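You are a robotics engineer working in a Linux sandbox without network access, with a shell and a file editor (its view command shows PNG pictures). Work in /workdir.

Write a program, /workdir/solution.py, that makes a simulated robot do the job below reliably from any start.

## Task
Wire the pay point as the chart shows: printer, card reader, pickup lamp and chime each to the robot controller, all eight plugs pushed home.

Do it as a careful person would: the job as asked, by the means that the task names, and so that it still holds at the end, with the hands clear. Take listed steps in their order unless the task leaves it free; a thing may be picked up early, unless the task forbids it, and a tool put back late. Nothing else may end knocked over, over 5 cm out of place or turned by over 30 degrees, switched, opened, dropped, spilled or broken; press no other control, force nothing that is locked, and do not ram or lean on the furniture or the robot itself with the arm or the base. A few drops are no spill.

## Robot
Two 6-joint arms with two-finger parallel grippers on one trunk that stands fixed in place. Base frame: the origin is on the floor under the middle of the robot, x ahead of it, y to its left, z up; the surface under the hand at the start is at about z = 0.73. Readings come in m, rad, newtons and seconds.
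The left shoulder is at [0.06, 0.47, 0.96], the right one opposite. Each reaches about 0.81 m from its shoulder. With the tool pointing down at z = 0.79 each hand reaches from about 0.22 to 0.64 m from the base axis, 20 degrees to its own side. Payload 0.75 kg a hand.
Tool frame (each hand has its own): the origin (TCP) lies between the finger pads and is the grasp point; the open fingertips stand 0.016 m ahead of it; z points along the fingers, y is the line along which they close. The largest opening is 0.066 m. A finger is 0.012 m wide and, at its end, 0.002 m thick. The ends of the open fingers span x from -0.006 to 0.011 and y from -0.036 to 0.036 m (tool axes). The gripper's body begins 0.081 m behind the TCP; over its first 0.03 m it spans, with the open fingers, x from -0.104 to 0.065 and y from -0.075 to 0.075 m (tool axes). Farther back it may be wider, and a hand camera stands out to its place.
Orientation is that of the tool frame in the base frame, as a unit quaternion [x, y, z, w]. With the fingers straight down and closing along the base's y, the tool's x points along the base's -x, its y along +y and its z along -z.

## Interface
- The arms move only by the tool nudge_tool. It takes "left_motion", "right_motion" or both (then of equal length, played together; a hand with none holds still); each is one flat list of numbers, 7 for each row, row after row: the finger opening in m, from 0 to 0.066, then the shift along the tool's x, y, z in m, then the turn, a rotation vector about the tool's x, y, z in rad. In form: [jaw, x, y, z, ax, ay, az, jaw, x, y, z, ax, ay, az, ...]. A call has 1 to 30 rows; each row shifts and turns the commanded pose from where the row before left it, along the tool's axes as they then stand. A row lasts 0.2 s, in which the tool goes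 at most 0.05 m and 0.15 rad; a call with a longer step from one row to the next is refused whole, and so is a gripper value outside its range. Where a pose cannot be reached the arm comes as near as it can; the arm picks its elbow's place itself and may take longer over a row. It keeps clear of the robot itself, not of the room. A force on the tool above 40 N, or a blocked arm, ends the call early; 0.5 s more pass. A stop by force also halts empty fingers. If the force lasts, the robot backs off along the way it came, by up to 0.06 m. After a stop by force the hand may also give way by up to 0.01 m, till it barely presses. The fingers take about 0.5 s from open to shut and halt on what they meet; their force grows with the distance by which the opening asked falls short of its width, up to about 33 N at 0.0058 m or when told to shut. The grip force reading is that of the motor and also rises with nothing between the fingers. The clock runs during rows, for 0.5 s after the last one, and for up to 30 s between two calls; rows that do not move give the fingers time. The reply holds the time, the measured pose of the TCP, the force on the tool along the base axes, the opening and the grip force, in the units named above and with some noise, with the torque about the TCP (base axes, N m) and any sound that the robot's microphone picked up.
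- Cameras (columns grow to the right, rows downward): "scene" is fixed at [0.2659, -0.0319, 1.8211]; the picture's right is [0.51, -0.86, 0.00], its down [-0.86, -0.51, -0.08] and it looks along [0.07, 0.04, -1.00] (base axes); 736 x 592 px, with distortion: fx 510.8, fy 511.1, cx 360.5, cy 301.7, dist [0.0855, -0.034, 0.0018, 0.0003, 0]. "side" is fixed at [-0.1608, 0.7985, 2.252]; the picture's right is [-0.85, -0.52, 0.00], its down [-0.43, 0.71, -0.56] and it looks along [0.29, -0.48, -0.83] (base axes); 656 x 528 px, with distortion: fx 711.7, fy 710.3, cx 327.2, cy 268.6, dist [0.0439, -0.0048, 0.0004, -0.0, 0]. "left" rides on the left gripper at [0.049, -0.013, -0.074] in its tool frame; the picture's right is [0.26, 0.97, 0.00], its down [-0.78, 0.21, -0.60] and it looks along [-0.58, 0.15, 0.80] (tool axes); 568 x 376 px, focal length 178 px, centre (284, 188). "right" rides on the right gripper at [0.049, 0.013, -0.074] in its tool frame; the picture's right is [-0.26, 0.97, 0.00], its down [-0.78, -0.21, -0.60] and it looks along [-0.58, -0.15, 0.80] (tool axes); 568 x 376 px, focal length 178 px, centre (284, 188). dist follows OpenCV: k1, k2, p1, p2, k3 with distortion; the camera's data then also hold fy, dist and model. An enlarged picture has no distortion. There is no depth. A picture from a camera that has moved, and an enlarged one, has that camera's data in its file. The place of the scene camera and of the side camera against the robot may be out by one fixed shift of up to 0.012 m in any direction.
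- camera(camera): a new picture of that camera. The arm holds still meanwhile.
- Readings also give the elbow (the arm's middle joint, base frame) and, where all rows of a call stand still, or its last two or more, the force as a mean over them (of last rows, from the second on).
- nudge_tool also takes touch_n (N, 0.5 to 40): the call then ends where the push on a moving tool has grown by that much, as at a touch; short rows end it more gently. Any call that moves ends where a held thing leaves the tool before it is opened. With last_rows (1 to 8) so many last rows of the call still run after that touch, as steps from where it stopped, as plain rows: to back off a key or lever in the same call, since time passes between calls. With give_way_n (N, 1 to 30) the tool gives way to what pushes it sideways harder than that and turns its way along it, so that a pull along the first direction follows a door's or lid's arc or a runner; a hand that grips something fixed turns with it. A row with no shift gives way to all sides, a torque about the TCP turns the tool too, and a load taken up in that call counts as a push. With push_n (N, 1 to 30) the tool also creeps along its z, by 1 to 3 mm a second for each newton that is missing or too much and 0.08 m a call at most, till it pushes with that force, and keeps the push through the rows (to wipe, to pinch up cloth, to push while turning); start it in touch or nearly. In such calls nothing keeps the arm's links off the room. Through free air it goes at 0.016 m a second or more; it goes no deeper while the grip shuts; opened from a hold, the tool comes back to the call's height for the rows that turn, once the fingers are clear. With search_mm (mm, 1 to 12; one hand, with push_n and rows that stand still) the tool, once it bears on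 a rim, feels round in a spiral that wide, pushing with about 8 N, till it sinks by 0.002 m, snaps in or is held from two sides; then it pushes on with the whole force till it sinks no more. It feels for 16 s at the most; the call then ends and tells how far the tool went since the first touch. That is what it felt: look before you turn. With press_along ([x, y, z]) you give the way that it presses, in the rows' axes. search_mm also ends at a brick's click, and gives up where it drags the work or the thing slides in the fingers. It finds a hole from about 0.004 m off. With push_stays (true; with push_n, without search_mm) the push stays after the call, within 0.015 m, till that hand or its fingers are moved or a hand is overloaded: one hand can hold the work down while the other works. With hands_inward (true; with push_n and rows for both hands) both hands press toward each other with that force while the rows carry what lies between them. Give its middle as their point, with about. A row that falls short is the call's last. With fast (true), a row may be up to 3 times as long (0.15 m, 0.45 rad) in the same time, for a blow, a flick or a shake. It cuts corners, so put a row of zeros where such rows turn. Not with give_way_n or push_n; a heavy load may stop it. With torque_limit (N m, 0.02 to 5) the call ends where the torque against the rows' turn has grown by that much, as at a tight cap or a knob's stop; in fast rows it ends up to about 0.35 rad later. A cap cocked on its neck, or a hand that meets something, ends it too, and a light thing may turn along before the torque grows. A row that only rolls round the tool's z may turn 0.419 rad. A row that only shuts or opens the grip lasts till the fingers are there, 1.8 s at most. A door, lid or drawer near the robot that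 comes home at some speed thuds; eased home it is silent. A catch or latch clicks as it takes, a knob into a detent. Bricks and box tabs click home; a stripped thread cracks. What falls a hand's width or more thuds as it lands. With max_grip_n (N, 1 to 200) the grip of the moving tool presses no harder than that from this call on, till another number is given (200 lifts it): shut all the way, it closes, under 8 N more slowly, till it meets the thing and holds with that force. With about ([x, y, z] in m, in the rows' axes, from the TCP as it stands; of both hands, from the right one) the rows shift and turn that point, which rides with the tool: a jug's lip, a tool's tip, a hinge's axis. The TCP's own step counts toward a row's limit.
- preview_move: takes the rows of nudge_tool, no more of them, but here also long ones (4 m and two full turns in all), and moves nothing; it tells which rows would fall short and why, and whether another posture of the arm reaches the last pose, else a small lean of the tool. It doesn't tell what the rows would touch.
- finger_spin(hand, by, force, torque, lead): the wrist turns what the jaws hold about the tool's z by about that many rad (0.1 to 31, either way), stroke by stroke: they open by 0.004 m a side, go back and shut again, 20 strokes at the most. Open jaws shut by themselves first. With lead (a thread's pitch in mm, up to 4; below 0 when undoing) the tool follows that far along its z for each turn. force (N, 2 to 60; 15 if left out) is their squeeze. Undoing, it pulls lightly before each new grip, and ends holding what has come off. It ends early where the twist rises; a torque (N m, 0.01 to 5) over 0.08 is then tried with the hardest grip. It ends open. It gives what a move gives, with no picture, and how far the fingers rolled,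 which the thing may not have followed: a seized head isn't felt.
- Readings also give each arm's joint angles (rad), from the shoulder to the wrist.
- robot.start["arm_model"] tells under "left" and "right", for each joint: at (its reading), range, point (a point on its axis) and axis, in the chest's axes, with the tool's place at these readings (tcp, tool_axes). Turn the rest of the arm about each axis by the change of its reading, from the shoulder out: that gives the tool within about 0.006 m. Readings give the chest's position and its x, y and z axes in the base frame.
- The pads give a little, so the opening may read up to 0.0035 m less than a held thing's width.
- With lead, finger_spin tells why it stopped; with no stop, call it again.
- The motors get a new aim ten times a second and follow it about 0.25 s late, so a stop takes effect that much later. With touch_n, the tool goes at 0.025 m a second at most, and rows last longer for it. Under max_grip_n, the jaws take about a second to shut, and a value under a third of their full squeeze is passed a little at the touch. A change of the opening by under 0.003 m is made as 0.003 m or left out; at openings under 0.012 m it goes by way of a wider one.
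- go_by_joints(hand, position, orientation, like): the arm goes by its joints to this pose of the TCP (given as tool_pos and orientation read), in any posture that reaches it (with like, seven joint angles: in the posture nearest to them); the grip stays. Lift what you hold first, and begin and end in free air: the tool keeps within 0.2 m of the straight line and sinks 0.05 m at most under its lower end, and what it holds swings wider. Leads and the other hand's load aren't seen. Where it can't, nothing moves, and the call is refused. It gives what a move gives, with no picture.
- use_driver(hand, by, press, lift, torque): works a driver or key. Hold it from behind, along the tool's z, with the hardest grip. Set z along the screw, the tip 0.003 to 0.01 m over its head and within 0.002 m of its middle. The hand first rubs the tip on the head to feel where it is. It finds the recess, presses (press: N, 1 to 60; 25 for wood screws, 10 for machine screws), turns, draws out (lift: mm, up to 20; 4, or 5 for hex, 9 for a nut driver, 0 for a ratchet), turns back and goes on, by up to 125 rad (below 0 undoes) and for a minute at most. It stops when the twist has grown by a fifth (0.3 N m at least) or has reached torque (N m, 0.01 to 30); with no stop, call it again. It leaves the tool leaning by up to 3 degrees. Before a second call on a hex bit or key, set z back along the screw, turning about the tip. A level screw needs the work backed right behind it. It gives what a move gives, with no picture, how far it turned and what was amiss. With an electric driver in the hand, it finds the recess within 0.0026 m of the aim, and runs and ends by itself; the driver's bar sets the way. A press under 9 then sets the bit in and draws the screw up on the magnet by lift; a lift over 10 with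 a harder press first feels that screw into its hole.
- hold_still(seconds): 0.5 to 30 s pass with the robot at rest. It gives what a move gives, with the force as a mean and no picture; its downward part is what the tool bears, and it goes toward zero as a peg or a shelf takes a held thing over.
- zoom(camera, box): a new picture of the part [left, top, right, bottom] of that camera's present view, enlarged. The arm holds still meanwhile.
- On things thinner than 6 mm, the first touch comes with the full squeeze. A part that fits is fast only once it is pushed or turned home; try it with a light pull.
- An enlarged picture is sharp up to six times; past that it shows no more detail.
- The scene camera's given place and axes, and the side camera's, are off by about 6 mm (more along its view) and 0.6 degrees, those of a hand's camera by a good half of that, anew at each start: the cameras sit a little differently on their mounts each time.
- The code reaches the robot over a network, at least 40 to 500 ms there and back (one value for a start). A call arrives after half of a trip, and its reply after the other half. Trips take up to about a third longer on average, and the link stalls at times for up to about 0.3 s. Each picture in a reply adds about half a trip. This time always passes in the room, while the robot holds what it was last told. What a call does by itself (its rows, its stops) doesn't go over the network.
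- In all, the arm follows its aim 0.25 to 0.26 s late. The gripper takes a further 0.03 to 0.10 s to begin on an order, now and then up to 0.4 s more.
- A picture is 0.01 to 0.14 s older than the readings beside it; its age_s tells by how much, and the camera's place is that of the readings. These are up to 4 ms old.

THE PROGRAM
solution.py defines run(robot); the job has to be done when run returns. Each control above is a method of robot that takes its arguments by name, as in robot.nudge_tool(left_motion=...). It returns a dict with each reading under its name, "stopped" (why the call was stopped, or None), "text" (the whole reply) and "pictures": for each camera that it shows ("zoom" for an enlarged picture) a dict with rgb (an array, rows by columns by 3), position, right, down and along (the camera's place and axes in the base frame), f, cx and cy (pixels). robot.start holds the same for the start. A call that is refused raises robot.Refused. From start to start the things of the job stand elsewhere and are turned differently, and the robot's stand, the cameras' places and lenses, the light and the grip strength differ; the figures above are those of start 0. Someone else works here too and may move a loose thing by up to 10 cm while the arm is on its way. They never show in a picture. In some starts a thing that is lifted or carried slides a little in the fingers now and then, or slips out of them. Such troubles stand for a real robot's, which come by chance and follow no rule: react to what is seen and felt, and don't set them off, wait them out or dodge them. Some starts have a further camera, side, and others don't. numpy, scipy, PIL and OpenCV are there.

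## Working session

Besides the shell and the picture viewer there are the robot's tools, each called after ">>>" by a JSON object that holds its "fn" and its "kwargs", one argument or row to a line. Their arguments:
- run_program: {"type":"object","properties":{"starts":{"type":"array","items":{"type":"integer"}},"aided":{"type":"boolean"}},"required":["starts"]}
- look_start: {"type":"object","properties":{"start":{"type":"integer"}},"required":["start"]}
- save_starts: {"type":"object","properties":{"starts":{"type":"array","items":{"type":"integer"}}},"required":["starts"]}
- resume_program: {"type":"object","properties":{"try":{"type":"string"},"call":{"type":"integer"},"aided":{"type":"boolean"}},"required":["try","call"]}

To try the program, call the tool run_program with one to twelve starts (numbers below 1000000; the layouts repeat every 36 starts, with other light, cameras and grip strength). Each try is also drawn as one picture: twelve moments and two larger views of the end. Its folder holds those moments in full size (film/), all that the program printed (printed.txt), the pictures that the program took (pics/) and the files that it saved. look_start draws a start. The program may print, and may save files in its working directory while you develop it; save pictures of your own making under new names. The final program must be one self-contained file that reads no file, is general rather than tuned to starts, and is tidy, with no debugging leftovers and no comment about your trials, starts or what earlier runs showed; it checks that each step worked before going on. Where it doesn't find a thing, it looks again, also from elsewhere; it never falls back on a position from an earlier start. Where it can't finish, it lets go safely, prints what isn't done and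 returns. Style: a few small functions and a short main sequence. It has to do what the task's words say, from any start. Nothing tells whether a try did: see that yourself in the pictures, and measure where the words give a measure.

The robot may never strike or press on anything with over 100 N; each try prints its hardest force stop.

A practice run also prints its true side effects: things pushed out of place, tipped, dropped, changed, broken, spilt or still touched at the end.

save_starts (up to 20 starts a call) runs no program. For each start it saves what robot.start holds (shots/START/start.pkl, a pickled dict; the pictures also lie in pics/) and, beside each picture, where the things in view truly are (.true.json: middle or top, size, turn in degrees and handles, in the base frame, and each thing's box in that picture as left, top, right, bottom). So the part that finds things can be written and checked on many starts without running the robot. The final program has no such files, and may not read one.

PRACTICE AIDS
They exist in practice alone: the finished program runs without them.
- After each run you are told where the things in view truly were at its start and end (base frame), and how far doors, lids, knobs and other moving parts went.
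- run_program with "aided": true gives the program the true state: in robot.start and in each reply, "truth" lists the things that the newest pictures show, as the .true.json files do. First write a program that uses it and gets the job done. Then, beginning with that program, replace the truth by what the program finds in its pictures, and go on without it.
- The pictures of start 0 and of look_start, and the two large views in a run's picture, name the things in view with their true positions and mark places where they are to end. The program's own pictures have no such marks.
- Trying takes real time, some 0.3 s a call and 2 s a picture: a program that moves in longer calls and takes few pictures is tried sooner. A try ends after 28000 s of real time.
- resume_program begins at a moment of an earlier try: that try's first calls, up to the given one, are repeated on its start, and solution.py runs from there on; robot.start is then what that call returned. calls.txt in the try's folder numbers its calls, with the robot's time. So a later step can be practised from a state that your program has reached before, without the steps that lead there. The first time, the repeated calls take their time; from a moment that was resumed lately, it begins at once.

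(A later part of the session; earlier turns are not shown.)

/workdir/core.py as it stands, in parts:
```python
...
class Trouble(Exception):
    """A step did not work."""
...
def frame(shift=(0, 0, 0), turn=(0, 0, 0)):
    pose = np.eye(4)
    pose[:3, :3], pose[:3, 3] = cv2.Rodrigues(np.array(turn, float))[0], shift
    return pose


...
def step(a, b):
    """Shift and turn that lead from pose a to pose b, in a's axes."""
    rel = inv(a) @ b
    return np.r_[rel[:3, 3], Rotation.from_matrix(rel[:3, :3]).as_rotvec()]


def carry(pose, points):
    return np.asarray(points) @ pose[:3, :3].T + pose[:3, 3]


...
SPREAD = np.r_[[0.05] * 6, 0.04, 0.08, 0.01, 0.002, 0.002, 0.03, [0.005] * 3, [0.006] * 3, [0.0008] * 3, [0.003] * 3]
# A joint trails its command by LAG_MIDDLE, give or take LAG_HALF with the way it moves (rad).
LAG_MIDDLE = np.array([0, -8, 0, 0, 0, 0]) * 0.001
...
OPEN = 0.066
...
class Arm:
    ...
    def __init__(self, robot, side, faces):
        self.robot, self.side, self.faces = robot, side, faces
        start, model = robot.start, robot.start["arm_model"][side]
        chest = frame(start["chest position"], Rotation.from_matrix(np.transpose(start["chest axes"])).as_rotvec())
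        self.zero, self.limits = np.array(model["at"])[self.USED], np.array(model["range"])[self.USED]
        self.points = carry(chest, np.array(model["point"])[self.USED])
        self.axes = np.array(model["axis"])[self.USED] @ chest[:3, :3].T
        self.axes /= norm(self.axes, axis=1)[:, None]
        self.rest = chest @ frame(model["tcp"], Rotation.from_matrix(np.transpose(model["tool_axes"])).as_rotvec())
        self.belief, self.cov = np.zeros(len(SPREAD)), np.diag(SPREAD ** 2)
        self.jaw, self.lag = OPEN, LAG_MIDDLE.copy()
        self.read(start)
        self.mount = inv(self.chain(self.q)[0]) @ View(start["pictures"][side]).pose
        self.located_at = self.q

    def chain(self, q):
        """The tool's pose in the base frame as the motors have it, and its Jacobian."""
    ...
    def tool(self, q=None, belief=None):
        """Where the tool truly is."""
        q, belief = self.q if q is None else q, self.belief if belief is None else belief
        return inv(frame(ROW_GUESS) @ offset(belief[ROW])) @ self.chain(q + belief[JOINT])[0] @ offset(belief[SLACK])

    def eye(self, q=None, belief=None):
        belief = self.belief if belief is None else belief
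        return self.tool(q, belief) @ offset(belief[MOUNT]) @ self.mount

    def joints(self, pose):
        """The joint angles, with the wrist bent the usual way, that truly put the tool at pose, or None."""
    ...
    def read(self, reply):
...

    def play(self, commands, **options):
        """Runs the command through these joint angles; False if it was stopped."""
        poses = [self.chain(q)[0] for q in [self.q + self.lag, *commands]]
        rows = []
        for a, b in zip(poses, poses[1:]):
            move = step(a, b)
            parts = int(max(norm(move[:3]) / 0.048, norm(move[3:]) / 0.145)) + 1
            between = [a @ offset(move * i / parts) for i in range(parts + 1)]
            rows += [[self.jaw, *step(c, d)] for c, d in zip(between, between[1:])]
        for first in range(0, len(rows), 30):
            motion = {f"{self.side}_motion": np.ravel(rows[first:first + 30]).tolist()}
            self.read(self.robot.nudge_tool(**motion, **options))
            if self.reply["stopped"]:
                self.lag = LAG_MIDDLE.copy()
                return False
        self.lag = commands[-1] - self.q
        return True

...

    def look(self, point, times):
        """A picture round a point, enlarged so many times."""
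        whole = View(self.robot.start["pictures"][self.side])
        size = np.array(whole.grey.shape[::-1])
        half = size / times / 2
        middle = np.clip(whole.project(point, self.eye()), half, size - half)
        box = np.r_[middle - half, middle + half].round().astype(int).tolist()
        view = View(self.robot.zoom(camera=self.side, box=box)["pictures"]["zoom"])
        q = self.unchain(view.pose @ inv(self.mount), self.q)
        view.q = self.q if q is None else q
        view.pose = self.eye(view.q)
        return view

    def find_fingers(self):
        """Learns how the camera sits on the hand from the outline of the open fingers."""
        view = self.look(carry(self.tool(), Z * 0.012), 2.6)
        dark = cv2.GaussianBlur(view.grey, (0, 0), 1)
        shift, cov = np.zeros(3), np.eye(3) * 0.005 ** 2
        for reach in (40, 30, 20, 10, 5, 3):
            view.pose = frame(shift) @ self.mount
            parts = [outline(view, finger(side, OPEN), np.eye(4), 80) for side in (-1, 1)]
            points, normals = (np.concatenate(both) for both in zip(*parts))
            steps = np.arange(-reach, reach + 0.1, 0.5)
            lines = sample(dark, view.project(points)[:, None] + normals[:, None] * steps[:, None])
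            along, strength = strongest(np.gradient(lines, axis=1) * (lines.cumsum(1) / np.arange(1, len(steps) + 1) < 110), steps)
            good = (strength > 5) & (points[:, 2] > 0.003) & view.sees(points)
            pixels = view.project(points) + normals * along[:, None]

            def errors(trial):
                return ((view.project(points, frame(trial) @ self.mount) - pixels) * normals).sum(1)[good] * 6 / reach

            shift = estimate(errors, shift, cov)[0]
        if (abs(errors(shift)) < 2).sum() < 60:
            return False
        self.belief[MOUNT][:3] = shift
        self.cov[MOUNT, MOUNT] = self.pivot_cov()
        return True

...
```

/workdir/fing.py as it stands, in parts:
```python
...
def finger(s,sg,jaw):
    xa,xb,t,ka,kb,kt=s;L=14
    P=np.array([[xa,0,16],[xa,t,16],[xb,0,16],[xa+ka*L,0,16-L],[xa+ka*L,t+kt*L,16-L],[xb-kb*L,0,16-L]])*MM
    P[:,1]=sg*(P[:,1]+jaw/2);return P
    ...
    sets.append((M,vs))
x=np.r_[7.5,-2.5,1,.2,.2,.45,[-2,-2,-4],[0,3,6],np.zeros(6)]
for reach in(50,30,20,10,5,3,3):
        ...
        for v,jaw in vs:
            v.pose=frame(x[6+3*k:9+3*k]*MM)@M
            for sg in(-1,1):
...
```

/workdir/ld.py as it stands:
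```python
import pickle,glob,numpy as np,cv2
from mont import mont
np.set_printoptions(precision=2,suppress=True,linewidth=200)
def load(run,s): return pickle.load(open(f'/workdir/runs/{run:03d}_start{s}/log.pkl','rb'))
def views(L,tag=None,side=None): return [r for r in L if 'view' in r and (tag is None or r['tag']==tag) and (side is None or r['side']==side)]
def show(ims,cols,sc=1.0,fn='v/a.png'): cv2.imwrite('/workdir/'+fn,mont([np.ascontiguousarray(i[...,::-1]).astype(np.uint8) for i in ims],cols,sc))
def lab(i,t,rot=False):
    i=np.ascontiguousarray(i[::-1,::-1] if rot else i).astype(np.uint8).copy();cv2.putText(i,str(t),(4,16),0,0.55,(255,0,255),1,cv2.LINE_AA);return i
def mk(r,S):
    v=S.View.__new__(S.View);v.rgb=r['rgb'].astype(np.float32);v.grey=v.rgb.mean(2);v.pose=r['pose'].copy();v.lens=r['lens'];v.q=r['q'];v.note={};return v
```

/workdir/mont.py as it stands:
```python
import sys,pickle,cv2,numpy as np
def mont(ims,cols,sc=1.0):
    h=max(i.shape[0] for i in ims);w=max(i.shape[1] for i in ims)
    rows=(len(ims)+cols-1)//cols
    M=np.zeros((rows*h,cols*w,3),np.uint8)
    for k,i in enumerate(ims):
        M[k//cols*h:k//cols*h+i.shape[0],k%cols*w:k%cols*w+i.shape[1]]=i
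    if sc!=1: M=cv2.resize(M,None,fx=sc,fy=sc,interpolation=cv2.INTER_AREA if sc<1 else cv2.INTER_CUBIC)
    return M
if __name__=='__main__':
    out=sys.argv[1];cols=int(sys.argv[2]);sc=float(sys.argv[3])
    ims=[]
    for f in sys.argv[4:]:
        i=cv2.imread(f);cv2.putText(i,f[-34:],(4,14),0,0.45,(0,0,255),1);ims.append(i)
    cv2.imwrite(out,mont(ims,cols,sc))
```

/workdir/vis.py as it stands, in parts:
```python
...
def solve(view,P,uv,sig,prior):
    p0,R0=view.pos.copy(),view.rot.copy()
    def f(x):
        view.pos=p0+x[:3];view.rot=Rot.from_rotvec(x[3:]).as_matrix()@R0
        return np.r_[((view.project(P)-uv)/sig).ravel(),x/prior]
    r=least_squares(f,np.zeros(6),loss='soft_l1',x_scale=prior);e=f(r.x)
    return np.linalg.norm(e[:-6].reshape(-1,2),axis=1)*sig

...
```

View /workdir/v/a.png

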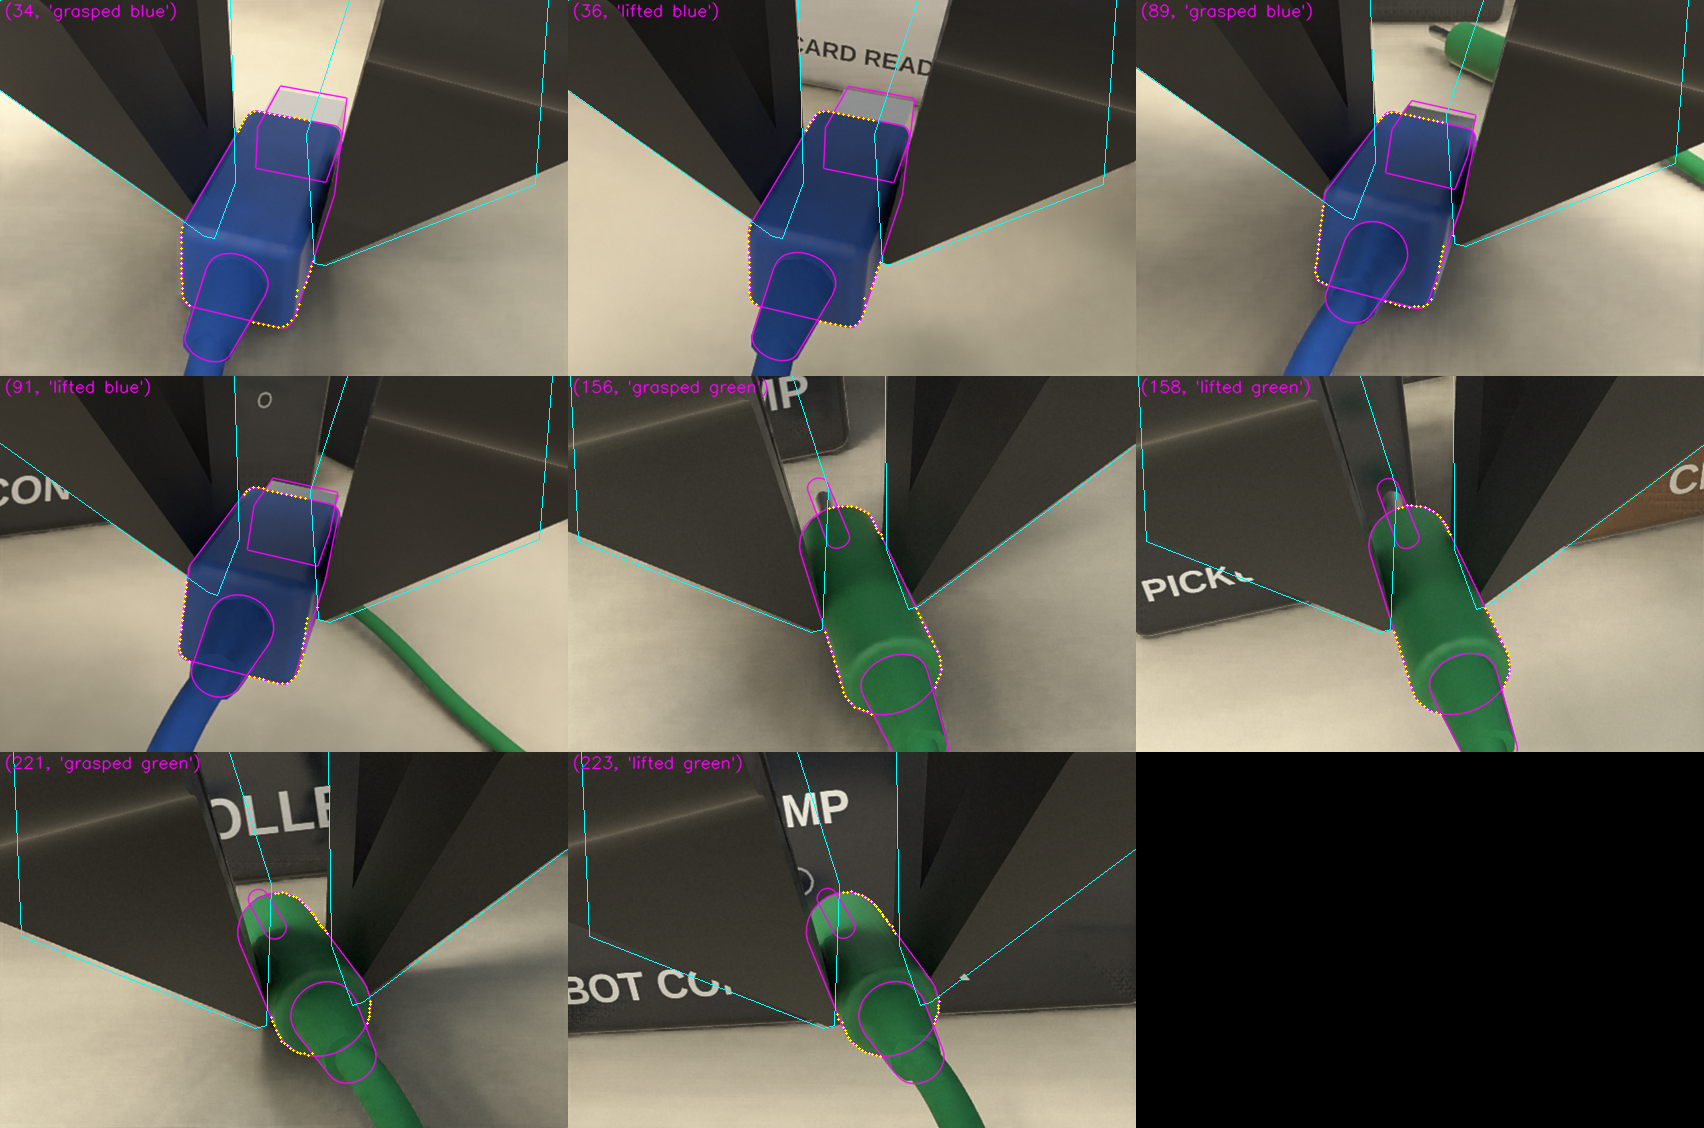

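```bash
cd /workdir && python3 - <<'E'
p='/workdir/src/d_arm.py';s=open(p).read()
a=s.index('    def play(');b=s.index('    def look(')
s=s[:a]+'''    def play(self, path, **options):
        """Shifts the command as the tool would move through these joint angles; False if it was stopped."""
        poses = [self.chain(q)[0] for q in [self.q, *path]]
        rows = [[self.jaw, *step(a, b)] for a, b in zip(poses, poses[1:])]
        for first in range(0, len(rows), 30):
            motion = {f"{self.side}_motion": np.ravel(rows[first:first + 30]).tolist()}
            self.read(self.robot.nudge_tool(**motion, **options))
            if self.reply["stopped"]:
                return False
        return True

    def glide(self, goal, stride=0.035, **options):
        """Takes the tool along a straight line toward these joint angles. Friction may leave it short."""
        start, end = self.chain(self.q)[0][:3, 3], self.chain(goal)[0][:3, 3]
        turn = abs(goal - self.q)
        path = []
        count = int(max(norm(end - start), (turn.sum() + turn[3:].max()) / 7.5, turn.sum() / 3.8 * (stride > 0.02)) / stride) + 1
        for share in np.arange(1, count + 1) / count:
            q = self.q + (goal - self.q) * share
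            for _ in range(3):
                pose, jacobian = self.chain(q)
                arm, miss = jacobian[:3, :3], start + (end - start) * share - pose[:3, 3]
                q[:3] += np.linalg.solve(arm.T @ arm + 1e-3 * np.eye(3), arm.T @ miss)
            path.append(q)
        if not self.play(path + path[-1:], **options):
            raise Trouble(f"the {self.side} hand was stopped: {self.reply['stopped']}")

    def angles(self, pose):
        q = self.joints(pose)
        if q is None:
            raise Trouble(f"the {self.side} hand cannot reach {pose[:3, 3].round(2)}")
        return q

    def go(self, pose, stride=0.035):
        goal = self.angles(pose)
        for _ in range(3):
            self.glide(goal, stride)
            if norm((self.tool() - pose)[:3, 3]) < 0.008:
                break

    def approach(self, pose, way, gap, run_up, stride):
        """Moves to gap short of pose along way, each joint short by a share of its play, so that none has to turn back."""
        goal = self.angles(pose)
        sense = np.sign(goal - self.angles(frame(-0.01 * way) @ pose))
        self.glide(self.angles(frame(-gap * way) @ pose) - sense * PLAY * run_up, stride)

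    def grip(self, jaw, **options):
        self.jaw = jaw
        self.play([self.q] * 3, **options)

'''+s[b:]
a=s.index('# A joint trails');b=s.index('OPEN = ')
s=s[:a]+'''# How far a joint's command can turn back before friction lets the joint follow (rad).
PLAY = np.array([0.02, 0.03, 0.025, 0.02, 0.02, 0.02])
'''+s[b:]
s=s.replace("self.jaw, self.lag = OPEN, LAG_MIDDLE.copy()","self.jaw = OPEN")
s=s.replace('''        view = self.look(carry(self.tool(), Z * 0.012), 2.6)
''','''        self.grip(OPEN)
        q = self.q
        view = self.look(carry(self.tool(), Z * 0.012), 2.6)
        self.mount = inv(self.chain(q)[0]) @ self.chain(view.q)[0] @ self.mount
''')
open(p,'w').write(s)
E
cat > fing2.py <<'E'
from ld import *
import core as S,geo
from core import *
class R: pass
ims=[]
for s,h in((0,'left'),(0,'right'),(5,'left'),(5,'right')):
    r=views(load(7,s),'',h)[0];ims.append(r['rgb'])
show(ims,2)
E
python3 fing2.py
sed -i 's/xa,xb,t,ka,kb,kt=s;L=14/xa,xb,t,ka,kb,kt,ki,ko=s;L=14/; s/P=np.array(\[\[xa,0,16\],\[xa,t,16\],\[xb,0,16\],\[xa+ka\*L,0,16-L\],\[xa+ka\*L,t+kt\*L,16-L\],\[xb-kb\*L,0,16-L\]\])\*MM/P=np.array([[xa,0,16],[xa,t,16],[xb,0,16],[xa+ka*L,ki*L,16-L],[xa+ko*L,t+kt*L,16-L],[xb-kb*L,ki*L,16-L]])*MM/; s/x=np.r_\[7.5,-2.5,1,.2,.2,.45,/x=np.r_[7.5,-2.5,1.5,.18,.18,.47,0.05,.18,/; s/x\[6+3\*k:9+3\*k\]/x[8+3*k:11+3*k]/g; s/x\[:6\]/x[:8]/g; s/\[.03\]\*3/[.03]*5/' fing.py; sed -i 's#v/a.png#v/b.png#' fing.py; python3 fing.py | tail -2
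```

```text
3 [ 7.5  -2.56  1.6   0.18  0.33  0.48  0.09  0.19 -1.82 -2.17 -4.92  0.68  3.34  5.68 -3.02  3.47  8.61  3.31  1.35 -3.34] 0.32751381368528604 648
3 [ 7.5  -2.54  1.6   0.18  0.34  0.47  0.09  0.19 -1.81 -2.17 -4.94  0.68  3.34  5.67 -3.01  3.47  8.61  3.34  1.36 -3.34] 0.30466755195316236 632
```

View /workdir/v/a.png

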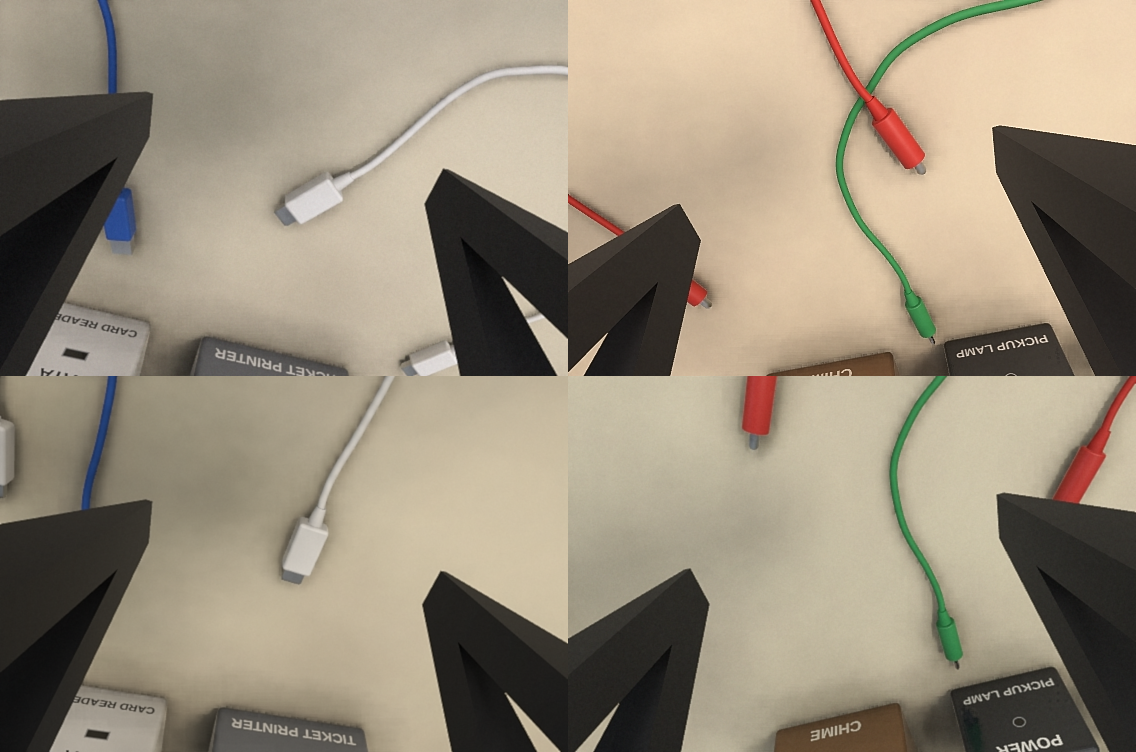

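```bash
cd /workdir && ls -la . src && cat build.sh && cat src/a_geometry.py src/b_lettering.py
```

```text
.:
total 564
drwxr-xr-x  8 agent agent   4096 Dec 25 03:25 .
drwxr-xr-x 22 root  root    4096 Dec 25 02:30 ..
-rw-r--r--  1 agent agent   2432 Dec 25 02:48 B.npy
-rw-r--r--  1 agent agent   2019 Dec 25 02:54 ba.py
-rwxr-xr-x  1 agent agent    163 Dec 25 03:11 build.sh
-rw-r--r--  1 agent agent   1331 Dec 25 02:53 calfit.py
-rw-r--r--  1 agent agent  29552 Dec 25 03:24 core.py
-rw-r--r--  1 agent agent   1378 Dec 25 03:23 dyn.py
-rw-r--r--  1 agent agent   3899 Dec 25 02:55 exp1.py
-rw-r--r--  1 agent agent   2724 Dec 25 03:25 fing.py
-rw-r--r--  1 agent agent    201 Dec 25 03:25 fing2.py
-rw-r--r--  1 agent agent   1271 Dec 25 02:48 geo.py
-rw-r--r--  1 agent agent   1136 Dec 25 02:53 kin.py
-rw-r--r--  1 agent agent    843 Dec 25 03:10 ld.py
-rw-r--r--  1 agent agent 373081 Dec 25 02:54 loc1.pkl
-rw-r--r--  1 agent agent   1241 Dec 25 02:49 loc1.py
-rw-r--r--  1 agent agent   1147 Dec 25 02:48 model0.py
-rw-r--r--  1 agent agent    678 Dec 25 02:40 mont.py
-rw-r--r--  1 agent agent    263 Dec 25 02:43 montr.py
drwxr-xr-x  2 agent agent   4096 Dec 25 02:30 pics
-rw-r--r--  1 agent agent    984 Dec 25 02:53 plugm.py
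-rw-r--r--  1 agent agent   1184 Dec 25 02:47 rect1.py
drwxr-xr-x 22 agent agent   4096 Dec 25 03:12 runs
-rw-r--r--  1 agent agent    446 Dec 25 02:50 setmodel.py
drwxr-xr-x 38 agent agent   4096 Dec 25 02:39 shots
-rw-r--r--  1 agent agent  36757 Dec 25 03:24 solution.py
drwxr-xr-x  2 agent agent   4096 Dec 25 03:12 src
drwxr-xr-x  3 agent agent   4096 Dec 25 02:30 start0
-rw-r--r--  1 agent agent   1300 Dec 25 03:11 t1.py
-rw-r--r--  1 agent agent    404 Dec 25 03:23 t2.py
-rw-r--r--  1 agent agent   1631 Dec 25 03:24 t3.py
-rw-r--r--  1 agent agent   1153 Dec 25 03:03 tri.py
drwxr-xr-x  2 agent agent   4096 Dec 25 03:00 v
-rw-r--r--  1 agent agent   7403 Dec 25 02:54 vis.py

src:
total 56
drwxr-xr-x 2 agent agent  4096 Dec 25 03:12 .
drwxr-xr-x 8 agent agent  4096 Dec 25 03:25 ..
-rw-r--r-- 1 agent agent  4060 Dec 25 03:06 a_geometry.py
-rw-r--r-- 1 agent agent  7816 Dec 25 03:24 b_lettering.py
-rw-r--r-- 1 agent agent  6616 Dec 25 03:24 c_plugs.py
-rw-r--r-- 1 agent agent 10990 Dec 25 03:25 d_arm.py
-rw-r--r-- 1 agent agent  1960 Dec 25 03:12 dev.py
-rw-r--r-- 1 agent agent   941 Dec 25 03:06 exp2.py
-rw-r--r-- 1 agent agent  5245 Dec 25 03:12 exp3.py
#!/bin/bash
cd /workdir/src; cat a_geometry.py b_lettering.py c_plugs.py d_arm.py $(ls e_*.py 2>/dev/null) > ../core.py; cat ../core.py dev.py $1 > ../solution.py
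"""Wires the pay point: each lead joins one device to the robot controller.

All places are in the row's frame: its origin is on the table under the middle of the
controller's face, x runs into the faces, y to the left and z up.
"""
import cv2
import numpy as np
from numpy.linalg import inv, norm
from PIL import Image, ImageDraw, ImageFont
from scipy.optimize import least_squares
from scipy.spatial.transform import Rotation

MM = 0.001
X, Y, Z = np.eye(3)


class Trouble(Exception):
    """A step did not work."""


# ---------------------------------------------------------------- geometry

def frame(shift=(0, 0, 0), turn=(0, 0, 0)):
    pose = np.eye(4)
    pose[:3, :3], pose[:3, 3] = cv2.Rodrigues(np.array(turn, float))[0], shift
    return pose


def offset(six):
    return frame(six[:3], six[3:])


def step(a, b):
    """Shift and turn that lead from pose a to pose b, in a's axes."""
    rel = inv(a) @ b
    return np.r_[rel[:3, 3], Rotation.from_matrix(rel[:3, :3]).as_rotvec()]


def carry(pose, points):
    return np.asarray(points) @ pose[:3, :3].T + pose[:3, 3]


def estimate(errors, mean, cov, guess=None):
    """Updates a Gaussian belief by errors that are given in standard deviations, some of them wild."""
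    root = np.linalg.cholesky(cov)

    def residuals(u):
        e = errors(mean + root @ u)
        return np.r_[np.sign(e) * np.sqrt(4 * np.log1p(e * e / 4)), u]

    first = np.zeros(len(mean)) if guess is None else np.linalg.solve(root, guess - mean)
    fit = least_squares(residuals, first, xtol=1e-5, ftol=1e-4, max_nfev=40)
    return mean + root @ fit.x, root @ inv(fit.jac.T @ fit.jac) @ root.T


class View:
    """A picture with the pose of its camera."""

    def __init__(self, picture):
        self.rgb = picture["rgb"].astype(np.float32)
        self.grey = self.rgb.mean(2)
        axes = Rotation.from_matrix(np.transpose([picture[k] for k in ("right", "down", "along")]))
        self.pose = frame(picture["position"], axes.as_rotvec())
        self.lens = np.array([[picture["f"], 0, picture["cx"]], [0, picture["f"], picture["cy"]], [0, 0, 1.0]])

    def project(self, points, pose=None):
        rays = carry(inv(self.pose if pose is None else pose), points) @ self.lens.T
        return rays[..., :2] / np.maximum(rays[..., 2:], 1e-6)

    def sees(self, points):
        pixels = self.project(points)
        return ((pixels > 0) & (pixels < np.subtract(self.grey.shape[::-1], 1))).all(-1)

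    def flatten(self, image, corner, across, down, size, border=cv2.BORDER_CONSTANT):
        """The image as it lies on a plane, with the given steps from pixel to pixel."""
        warp = self.lens @ self.pose[:3, :3].T @ np.c_[across, down, corner - self.pose[:3, 3]]
        return cv2.warpPerspective(image, warp, size, flags=cv2.INTER_LINEAR | cv2.WARP_INVERSE_MAP, borderMode=border)


def sample(image, pixels):
    pixels = pixels.astype(np.float32)
    return cv2.remap(image, pixels[..., 0], pixels[..., 1], cv2.INTER_LINEAR, borderMode=cv2.BORDER_REPLICATE)


def outline(view, corners, pose, count):
    """Points along the silhouette of a convex solid, and their outward directions in the picture."""
    pixels = view.project(carry(pose, corners))
    hull = cv2.convexHull(pixels.astype(np.float32), returnPoints=False)[:, 0]
    hull = np.r_[hull, hull[0]]
    sides = np.diff(pixels[hull], axis=0)
    run = np.r_[0, np.cumsum(norm(sides, axis=1))]
    at = (np.arange(count) + 0.5) / count * run[-1]
    along = sides[np.searchsorted(run, at) - 1]
    points = np.transpose([np.interp(at, run, c) for c in corners[hull].T])
    return points, np.c_[along[:, 1], -along[:, 0]] / norm(along, axis=1)[:, None]


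def strongest(scores, steps):
    """Along each line of scores, the place of the highest and its value (0 at a line's end)."""
    rows, top = np.arange(len(scores)), np.clip(scores.argmax(1), 1, len(steps) - 2)
    a, b, c = (scores[rows, top + i] for i in (-1, 0, 1))
    return steps[top] + np.clip(summit(a, b, c), -1, 1) * (steps[1] - steps[0]), b * ((b >= a) & (b >= c))


# ---------------------------------------------------------------- the devices' faces

# Text, its middle (y, z) and letter height in mm, and its ink: light (1) or dark (-1).
LABELS = [("TICKET PRINTER", 324.05, 15.65, 7.83, 1), ("NET", 323.7, 60.4, 7.82, 1),
          ("CARD READER", 191.3, 15.65, 5.76, -1), ("DATA", 191.2, 60.35, 7.85, -1),
          ("ROBOT CONTROLLER", 0, 15.7, 8.54, 1), ("NET", 78.45, 60.45, 7.82, 1), ("PAY", 26.1, 60.3, 7.82, 1),
          ("LAMP", -26.2, 60.45, 7.82, 1), ("SOUND", -78.1, 60.45, 7.54, 1),
          ("PICKUP LAMP", -191.2, 15.65, 6.22, 1), ("POWER", -191.3, 60.35, 7.13, 1),
          ("CHIME", -317.15, 15.65, 8.56, 1), ("IN", -317.15, 60.4, 7.85, 1)]
# Advance, left edge and right edge of the letters, and kerning, where a capital is 1409 high.
TYPE = dict(A=(1479, 51, 1425), B=(1479, 137, 1386), C=(1479, 84, 1423), D=(1479, 137, 1393), E=(1366, 137, 1286),
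            H=(1479, 137, 1341), I=(569, 137, 432), K=(1479, 137, 1460), L=(1251, 137, 1188), M=(1706, 137, 1569),
            N=(1479, 137, 1341), O=(1593, 84, 1507), P=(1366, 137, 1296), R=(1479, 137, 1437), S=(1366, 59, 1286),
            T=(1251, 23, 1229), U=(1479, 123, 1353), W=(1933, 2, 1931), Y=(1366, 35, 1333))
KERNING = dict(AT=-152, TA=-152, PA=-152, AY=-188)
# Place along the row, width and height (0 if round) in mm, and how light the rim and the inside look.
SOCKETS = {"printer NET": (323.8, 13.2, 9.6, 1, -0.6), "reader DATA": (191.2, 13.4, 5.8, 0, -1),
           "controller NET": (78.6, 13.2, 9.6, 1, 0), "controller PAY": (26.2, 13.6, 6.1, 1, 0),
           "controller LAMP": (-26.2, 7.1, 0, 1, 0), "controller SOUND": (-78.6, 5.1, 0, 1, 0),
           "lamp POWER": (-191.3, 7.1, 0, 1, 0), "chime IN": (-317.2, 5.1, 0, 1, -0.6)}
SOCKET_HEIGHT = 42


def set_type(text, middle, height):
    """Each letter of a label with its middle and width."""
    pen, spans = 0, []
    for i, letter in enumerate(text):
        advance, left, right = TYPE.get(letter, (569, 0, 0))
        if right:
            spans.append((letter, pen + left, pen + right))
        pen += advance + KERNING.get(text[i:i + 2], 0)
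    scale, centre = height / 1409, (spans[0][1] + spans[-1][2]) / 2
    return [(letter, middle - ((a + b) / 2 - centre) * scale, (b - a) * scale) for letter, a, b in spans]


def glyph(letter):
    sheet = Image.new("L", (400, 400))
    ImageDraw.Draw(sheet).text((60, 60), letter, 255, ImageFont.load_default(200), stroke_width=5, stroke_fill=255)
    return cv2.GaussianBlur(np.pad(np.asarray(sheet.crop(sheet.getbbox()), np.float32) / 255, 8), (0, 0), 1.5)


class Faces:
    """A drawing of the lettering and the sockets, by which a camera finds its place."""
    GRAIN, LEFT, TOP = 0.2, 400, 79

    def __init__(self):
        y, z = np.meshgrid(self.LEFT - np.arange(4000) * self.GRAIN, self.TOP - np.arange(400) * self.GRAIN)
        self.drawing, self.marks, self.words = np.zeros(y.shape, np.float32), [], []
        for text, middle, level, height, ink in LABELS:
            letters = set_type(text, middle, height)
            for letter, at, width in letters:
                self.draw(glyph(letter) * ink, at, level, width, height * (1.03 if letter in "COS" else 1))
                self.marks.append((at, level, width + 1.6, height + 2.4))
            for part in np.array_split(np.array([l[1:] for l in letters]), max(1, round(len(letters) / 4))):
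                left, right = part[0] @ [1, 0.5], part[-1] @ [1, -0.5]
                self.words.append(((left + right) / 2, level, left - right + 3, height + 5))
        for at, width, height, rim, inside in SOCKETS.values():
            dy, dz = abs(y - at), abs(z - SOCKET_HEIGHT)
            out = np.maximum(dy - width / 2, dz - height / 2) if height else np.hypot(dy, dz) - width / 2
            self.drawing += rim * np.clip((0.45 - abs(out)) / self.GRAIN, 0, 1)
            self.drawing += inside * np.clip((0.1 - 0.3 * rim - out) / self.GRAIN, 0, 1)
            self.marks.append((at, SOCKET_HEIGHT, width + 3, (height or width) + 3))

    def draw(self, shape, y, z, width, height):
        size = np.array(shape.shape[::-1])
        scale = np.array([width, height]) / self.GRAIN / (size - 16)
        corner = np.array([self.LEFT - y, self.TOP - z]) / self.GRAIN - scale * (size - 1) / 2
        self.drawing += cv2.warpAffine(shape, np.c_[np.diag(scale), corner], self.drawing.shape[::-1])

    def likeness(self, view, mark, reach, grain):
        """How like a mark the picture is at each shift within reach (mm) of its expected place."""
        y, z, width, height = mark
        centre = np.array([0, y, z]) * MM
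        half, room = (np.array([width, height]) / 2 / grain).astype(int), (np.array(reach) / grain).astype(int) + 1
        detail = norm(view.project(centre + [Y * MM, Z * MM]) - view.project(centre), axis=1)
        blur = np.clip(np.hypot(0.7 / (detail + 1e-6), grain / 2), 0, 2) / self.GRAIN
        size = (2 * half * grain / self.GRAIN).astype(int) + 25
        patch = cv2.getRectSubPix(self.drawing, size, ((self.LEFT - y) / self.GRAIN, (self.TOP - z) / self.GRAIN))
        patch, scale = cv2.GaussianBlur(patch, (0, 0), blur[0], sigmaY=blur[1]), grain / self.GRAIN
        patch = cv2.warpAffine(patch, np.c_[np.eye(2) * scale, (size - 1) / 2 - scale * half], 2 * half + 1,
                               flags=cv2.INTER_LINEAR | cv2.WARP_INVERSE_MAP)
        seen = view.flatten(view.grey, centre + np.r_[0, half + room] * grain * MM, -Y * grain * MM, -Z * grain * MM,
                            2 * (half + room) + 1)
        grit = np.random.default_rng(0).normal(0, 1.5, seen.shape).astype(np.float32)
        return cv2.matchTemplate(seen + grit * (grain > 0.5), patch, cv2.TM_CCOEFF_NORMED)

    def search(self, view, reach):
        """The best common shift of all words: its score, and the words that agree with their pixels."""
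        words = [w for w in self.words if abs(w[0] * MM - view.pose[1, 3]) < 0.45]
        maps = [self.likeness(view, word, reach, 0.8) for word in words]
        votes = sum(cv2.dilate(np.maximum(m - 0.5, 0) ** 2, np.ones((13, 13))) for m in maps)
        _, score, _, best = cv2.minMaxLoc(cv2.blur(votes, (7, 7)))
        corner, found = np.maximum(np.array(best) - 10, 0), []
        for (y, z, _, _), like in zip(words, maps):
            _, value, _, at = cv2.minMaxLoc(like[corner[1]:corner[1] + 21, corner[0]:corner[0] + 21])
            shift = (corner + at - np.array(like.shape[::-1]) // 2) * 0.8
            if value > 0.6:
                found.append([0, y * MM, z * MM, *view.project(np.r_[0, [y, z] - shift] * MM)])
        return score, np.array(found)

    def match(self, view, reach):
        """The letters and sockets that show near their expected places, with their pixels."""
        grain, found = max(0.2, reach / 8), []
        for y, z, width, height in self.marks:
            if view.sees(np.array([[0, y + a * width, z + b * height] for a in (-.5, .5) for b in (-.5, .5)]) * MM).all():
                value, shift = peak(self.likeness(view, (y, z, width, height), (reach, reach), grain))
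                if value > 0.7:
                    found.append([0, y * MM, z * MM, *view.project(np.r_[0, [y, z] - shift * grain] * MM)])
        return np.array(found)


def summit(a, b, c):
    """Where a parabola through three even samples tops out, from the middle one."""
    return 0.5 * (a - c) / np.minimum(a - 2 * b + c, -1e-9)


def peak(like):
    """A map's highest value and its place from the map's middle."""
    _, value, _, (i, j) = cv2.minMaxLoc(like)
    if not (0 < i < like.shape[1] - 1 and 0 < j < like.shape[0] - 1):
        return 0, np.zeros(2)
    place = [i + summit(*like[j, i - 1:i + 2]), j + summit(*like[j - 1:j + 2, i])]
    return value, place - np.array(like.shape[::-1]) // 2
```

```bash
cd /workdir && cat src/c_plugs.py
```

```text
# ---------------------------------------------------------------- the plugs

# Left and right side, depth and height of what stands on the table (mm).
DEVICES = [(382, 266, 90, 92), (230, 152, 76, 72), (110, -110, 72, 80), (-154, -228, 72, 129), (-269, -365, 72, 78)]


def solid(back, front, width, height, radius):
    """Points on a bar along x with rounded edges (mm); without height it is round."""
    turns = (np.arange(32) + 0.5) * np.pi / 16
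    circle = np.c_[np.cos(turns), np.sin(turns)]
    core = np.sign(circle) * (np.array([width, height]) / 2 - radius) if height else circle * (width / 2 - radius)
    return MM * np.concatenate([np.c_[np.full(32, end + way * radius * (np.sin(a) - 1)), core + circle * radius * np.cos(a)]
                                for end, way in ((back, -1), (front, 1)) for a in np.linspace(0, np.pi / 2, 4)])


class Lead:
    """A lead and its plugs. A plug's frame is on its axis where body and metal tip meet; x points forward."""

    def __init__(self, colour, body, tip, sockets):
        self.colour, self.sockets = colour, sockets
        self.length, self.width, self.height = np.array([*body[:2], body[2] or body[1]]) * MM
        self.reach = tip[0] * MM
        self.body, self.tip = solid(-body[0], 0, *body[1:], 1.5), solid(-1, *tip, 0.2)
        self.boot = np.r_[solid(-body[0], -body[0] + 1, 8, 0, 0.1), solid(-body[0] - 10, -body[0], 5.5, 0, 0.1)]

    def likeness(self, rgb, table):
        """From 0 to 1, how much each pixel has the lead's colour, given the table's."""
        tones = np.log(rgb + 10) - np.log(table + 10)
        r, g, b = np.moveaxis(tones, -1, 0)
        if self.colour == "white":
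            hue = np.minimum((b - (r + g) / 2) / 0.08, 3 - np.ptp(tones, axis=-1) / 0.2)
            return np.clip(np.minimum(hue, (g + 0.7) / 0.25), 0, 1).astype(np.float32)
        hue = dict(red=(r - np.maximum(g, b) - 0.25) / 0.6, green=(g - (r + b) / 2 - np.maximum(b - g, 0) * 2) / 0.5,
                   blue=(b - np.maximum(r, g) - 0.15) / 0.5)[self.colour]
        return np.clip(hue, 0, 1).astype(np.float32)


LEADS = [Lead("blue", (30, 15, 14), (13, 11.7, 8), ("printer NET", "controller NET")),
         Lead("white", (27, 17, 12), (12, 12, 4.5), ("reader DATA", "controller PAY")),
         Lead("green", (30, 12, 0), (14, 3.5, 0), ("chime IN", "controller SOUND")),
         Lead("red", (30, 13, 0), (10, 5.5, 0), ("lamp POWER", "controller LAMP"))]


def shade(view, solids):
    """The pixels that these convex solids cover."""
    mask = np.zeros(view.grey.shape, np.uint8)
    for points in solids:
        cv2.fillConvexPoly(mask, cv2.convexHull(np.clip(view.project(points), -9999, 9999).round().astype(np.int32)), 1)
    return mask


def device_solids():
    return [np.array([[x, y, z] for x in (0, depth) for y in (left, right) for z in (0, height)]) * MM
            for left, right, depth, height in DEVICES]


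class Plan:
    """A lead's colour as seen from above, one pixel to the millimetre."""
    CORNER, SIZE = np.array([0.13, 0.7]), (1400, 520)

    def __init__(self, view, lead, table):
        like = lead.likeness(cv2.GaussianBlur(view.rgb, (0, 0), 0.7), table) * (1 - shade(view, device_solids()))
        self.map = view.flatten(like, np.r_[self.CORNER, lead.height / 2], -Y * MM, -X * MM, self.SIZE)

    def at(self, points):
        return sample(self.map, ((self.CORNER - points[..., :2]) / MM)[..., ::-1])

    def place(self, pixel):
        return self.CORNER - np.asarray(pixel)[..., ::-1] * MM


def find_plugs(view, lead, table):
    """The poses of a lead's plugs that lie on the table in this picture, the clearest first."""
    plan = Plan(view, lead, table)
    disc = cv2.getStructuringElement(cv2.MORPH_ELLIPSE, (9, 9))
    _, _, stats, middles = cv2.connectedComponentsWithStats(cv2.morphologyEx(np.uint8(plan.map > 0.5), cv2.MORPH_OPEN, disc))
    half, side = lead.length / 2, lead.width / 2 + 0.008
    probes = np.array([(x, y, 1) for x in np.linspace(-half, half, 5) * 0.9 for y in (-0.003, 0.003)]
                      + [(-half - x, 0, 1.5) for x in (0.006, 0.01, 0.014, 0.018)]
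                      + [(half + x, 0, -1) for x in (0.016, 0.02, 0.024)]
                      + [(x, y, -0.7) for x in (-half, 0, half) for y in (-side, side)])
    found = []
    for area, middle in zip(stats[1:, cv2.CC_STAT_AREA], middles[1:]):
        if 0.5 < area * MM * MM / (lead.length * lead.width) < 3.5:
            poses = [frame([*plan.place(middle), lead.height / 2], Z * a) for a in np.radians(np.arange(0, 360, 4))]
            scores = plan.at(np.array([carry(pose, probes * [1, 1, 0]) for pose in poses])) @ probes[:, 2] / 16
            best = np.convolve(np.tile(scores, 3), np.ones(5), "same")[90:180].argmax()
            pose, quality = fit_plug(view, lead, table, poses[best] @ frame(X * half), LYING)
            found.append((scores[best], quality, pose))
    return sorted(found, key=lambda plug: -plug[0])


LYING = np.array([0.004, 0.004, 0.0005, 0.01, 0.01, 0.2])


def fit_plug(view, lead, table, pose, spread, hidden=()):
    """Draws a plug's pose to its outline in a picture; also gives the share of the outline that fits."""
    pixel = norm(pose[:3, 3] - view.pose[:3, 3]) / view.lens[0, 0]
    smooth = cv2.GaussianBlur(view.rgb, (0, 0), 0.8)
    like, six = lead.likeness(smooth, table), np.zeros(6)
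    for reach in np.maximum(np.array([4, 3, 2, 1, 0.6]) * MM / pixel, 2.5):
        now = pose @ offset(six)
        points, normals = outline(view, lead.body, now, 120)
        pixels = view.project(carry(now, points))
        steps = np.linspace(-reach, reach, 33)
        lines = pixels[:, None] + normals[:, None] * steps[:, None]
        inside, outside = (sample(like, lines + normals[:, None] * way * max(1.5, 0.4 * MM / pixel)) for way in (-1, 1))
        edge = norm(sample(smooth, lines + normals[:, None]) - sample(smooth, lines - normals[:, None]), axis=-1)
        along, strength = strongest(edge * np.clip(2 * (inside - outside), 0, 1), steps)
        covered = shade(view, [carry(now, lead.boot), *hidden]).astype(np.float32)
        shown = (sample(covered, pixels[None] + normals * 2)[0] == 0) & view.sees(carry(now, points))
        good, pixels = shown & (strength > 4), pixels + normals * along[:, None]

        def errors(trial):
            return ((view.project(carry(pose @ offset(trial), points)) - pixels) * normals).sum(1)[good] * 3 / reach

        six = estimate(errors, np.zeros(6), np.diag(spread ** 2), six)[0]
    view.dbg = pixels, good
    return pose @ offset(six), (abs(errors(six)) < 1.5).sum() / max(shown.sum(), 30)
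```

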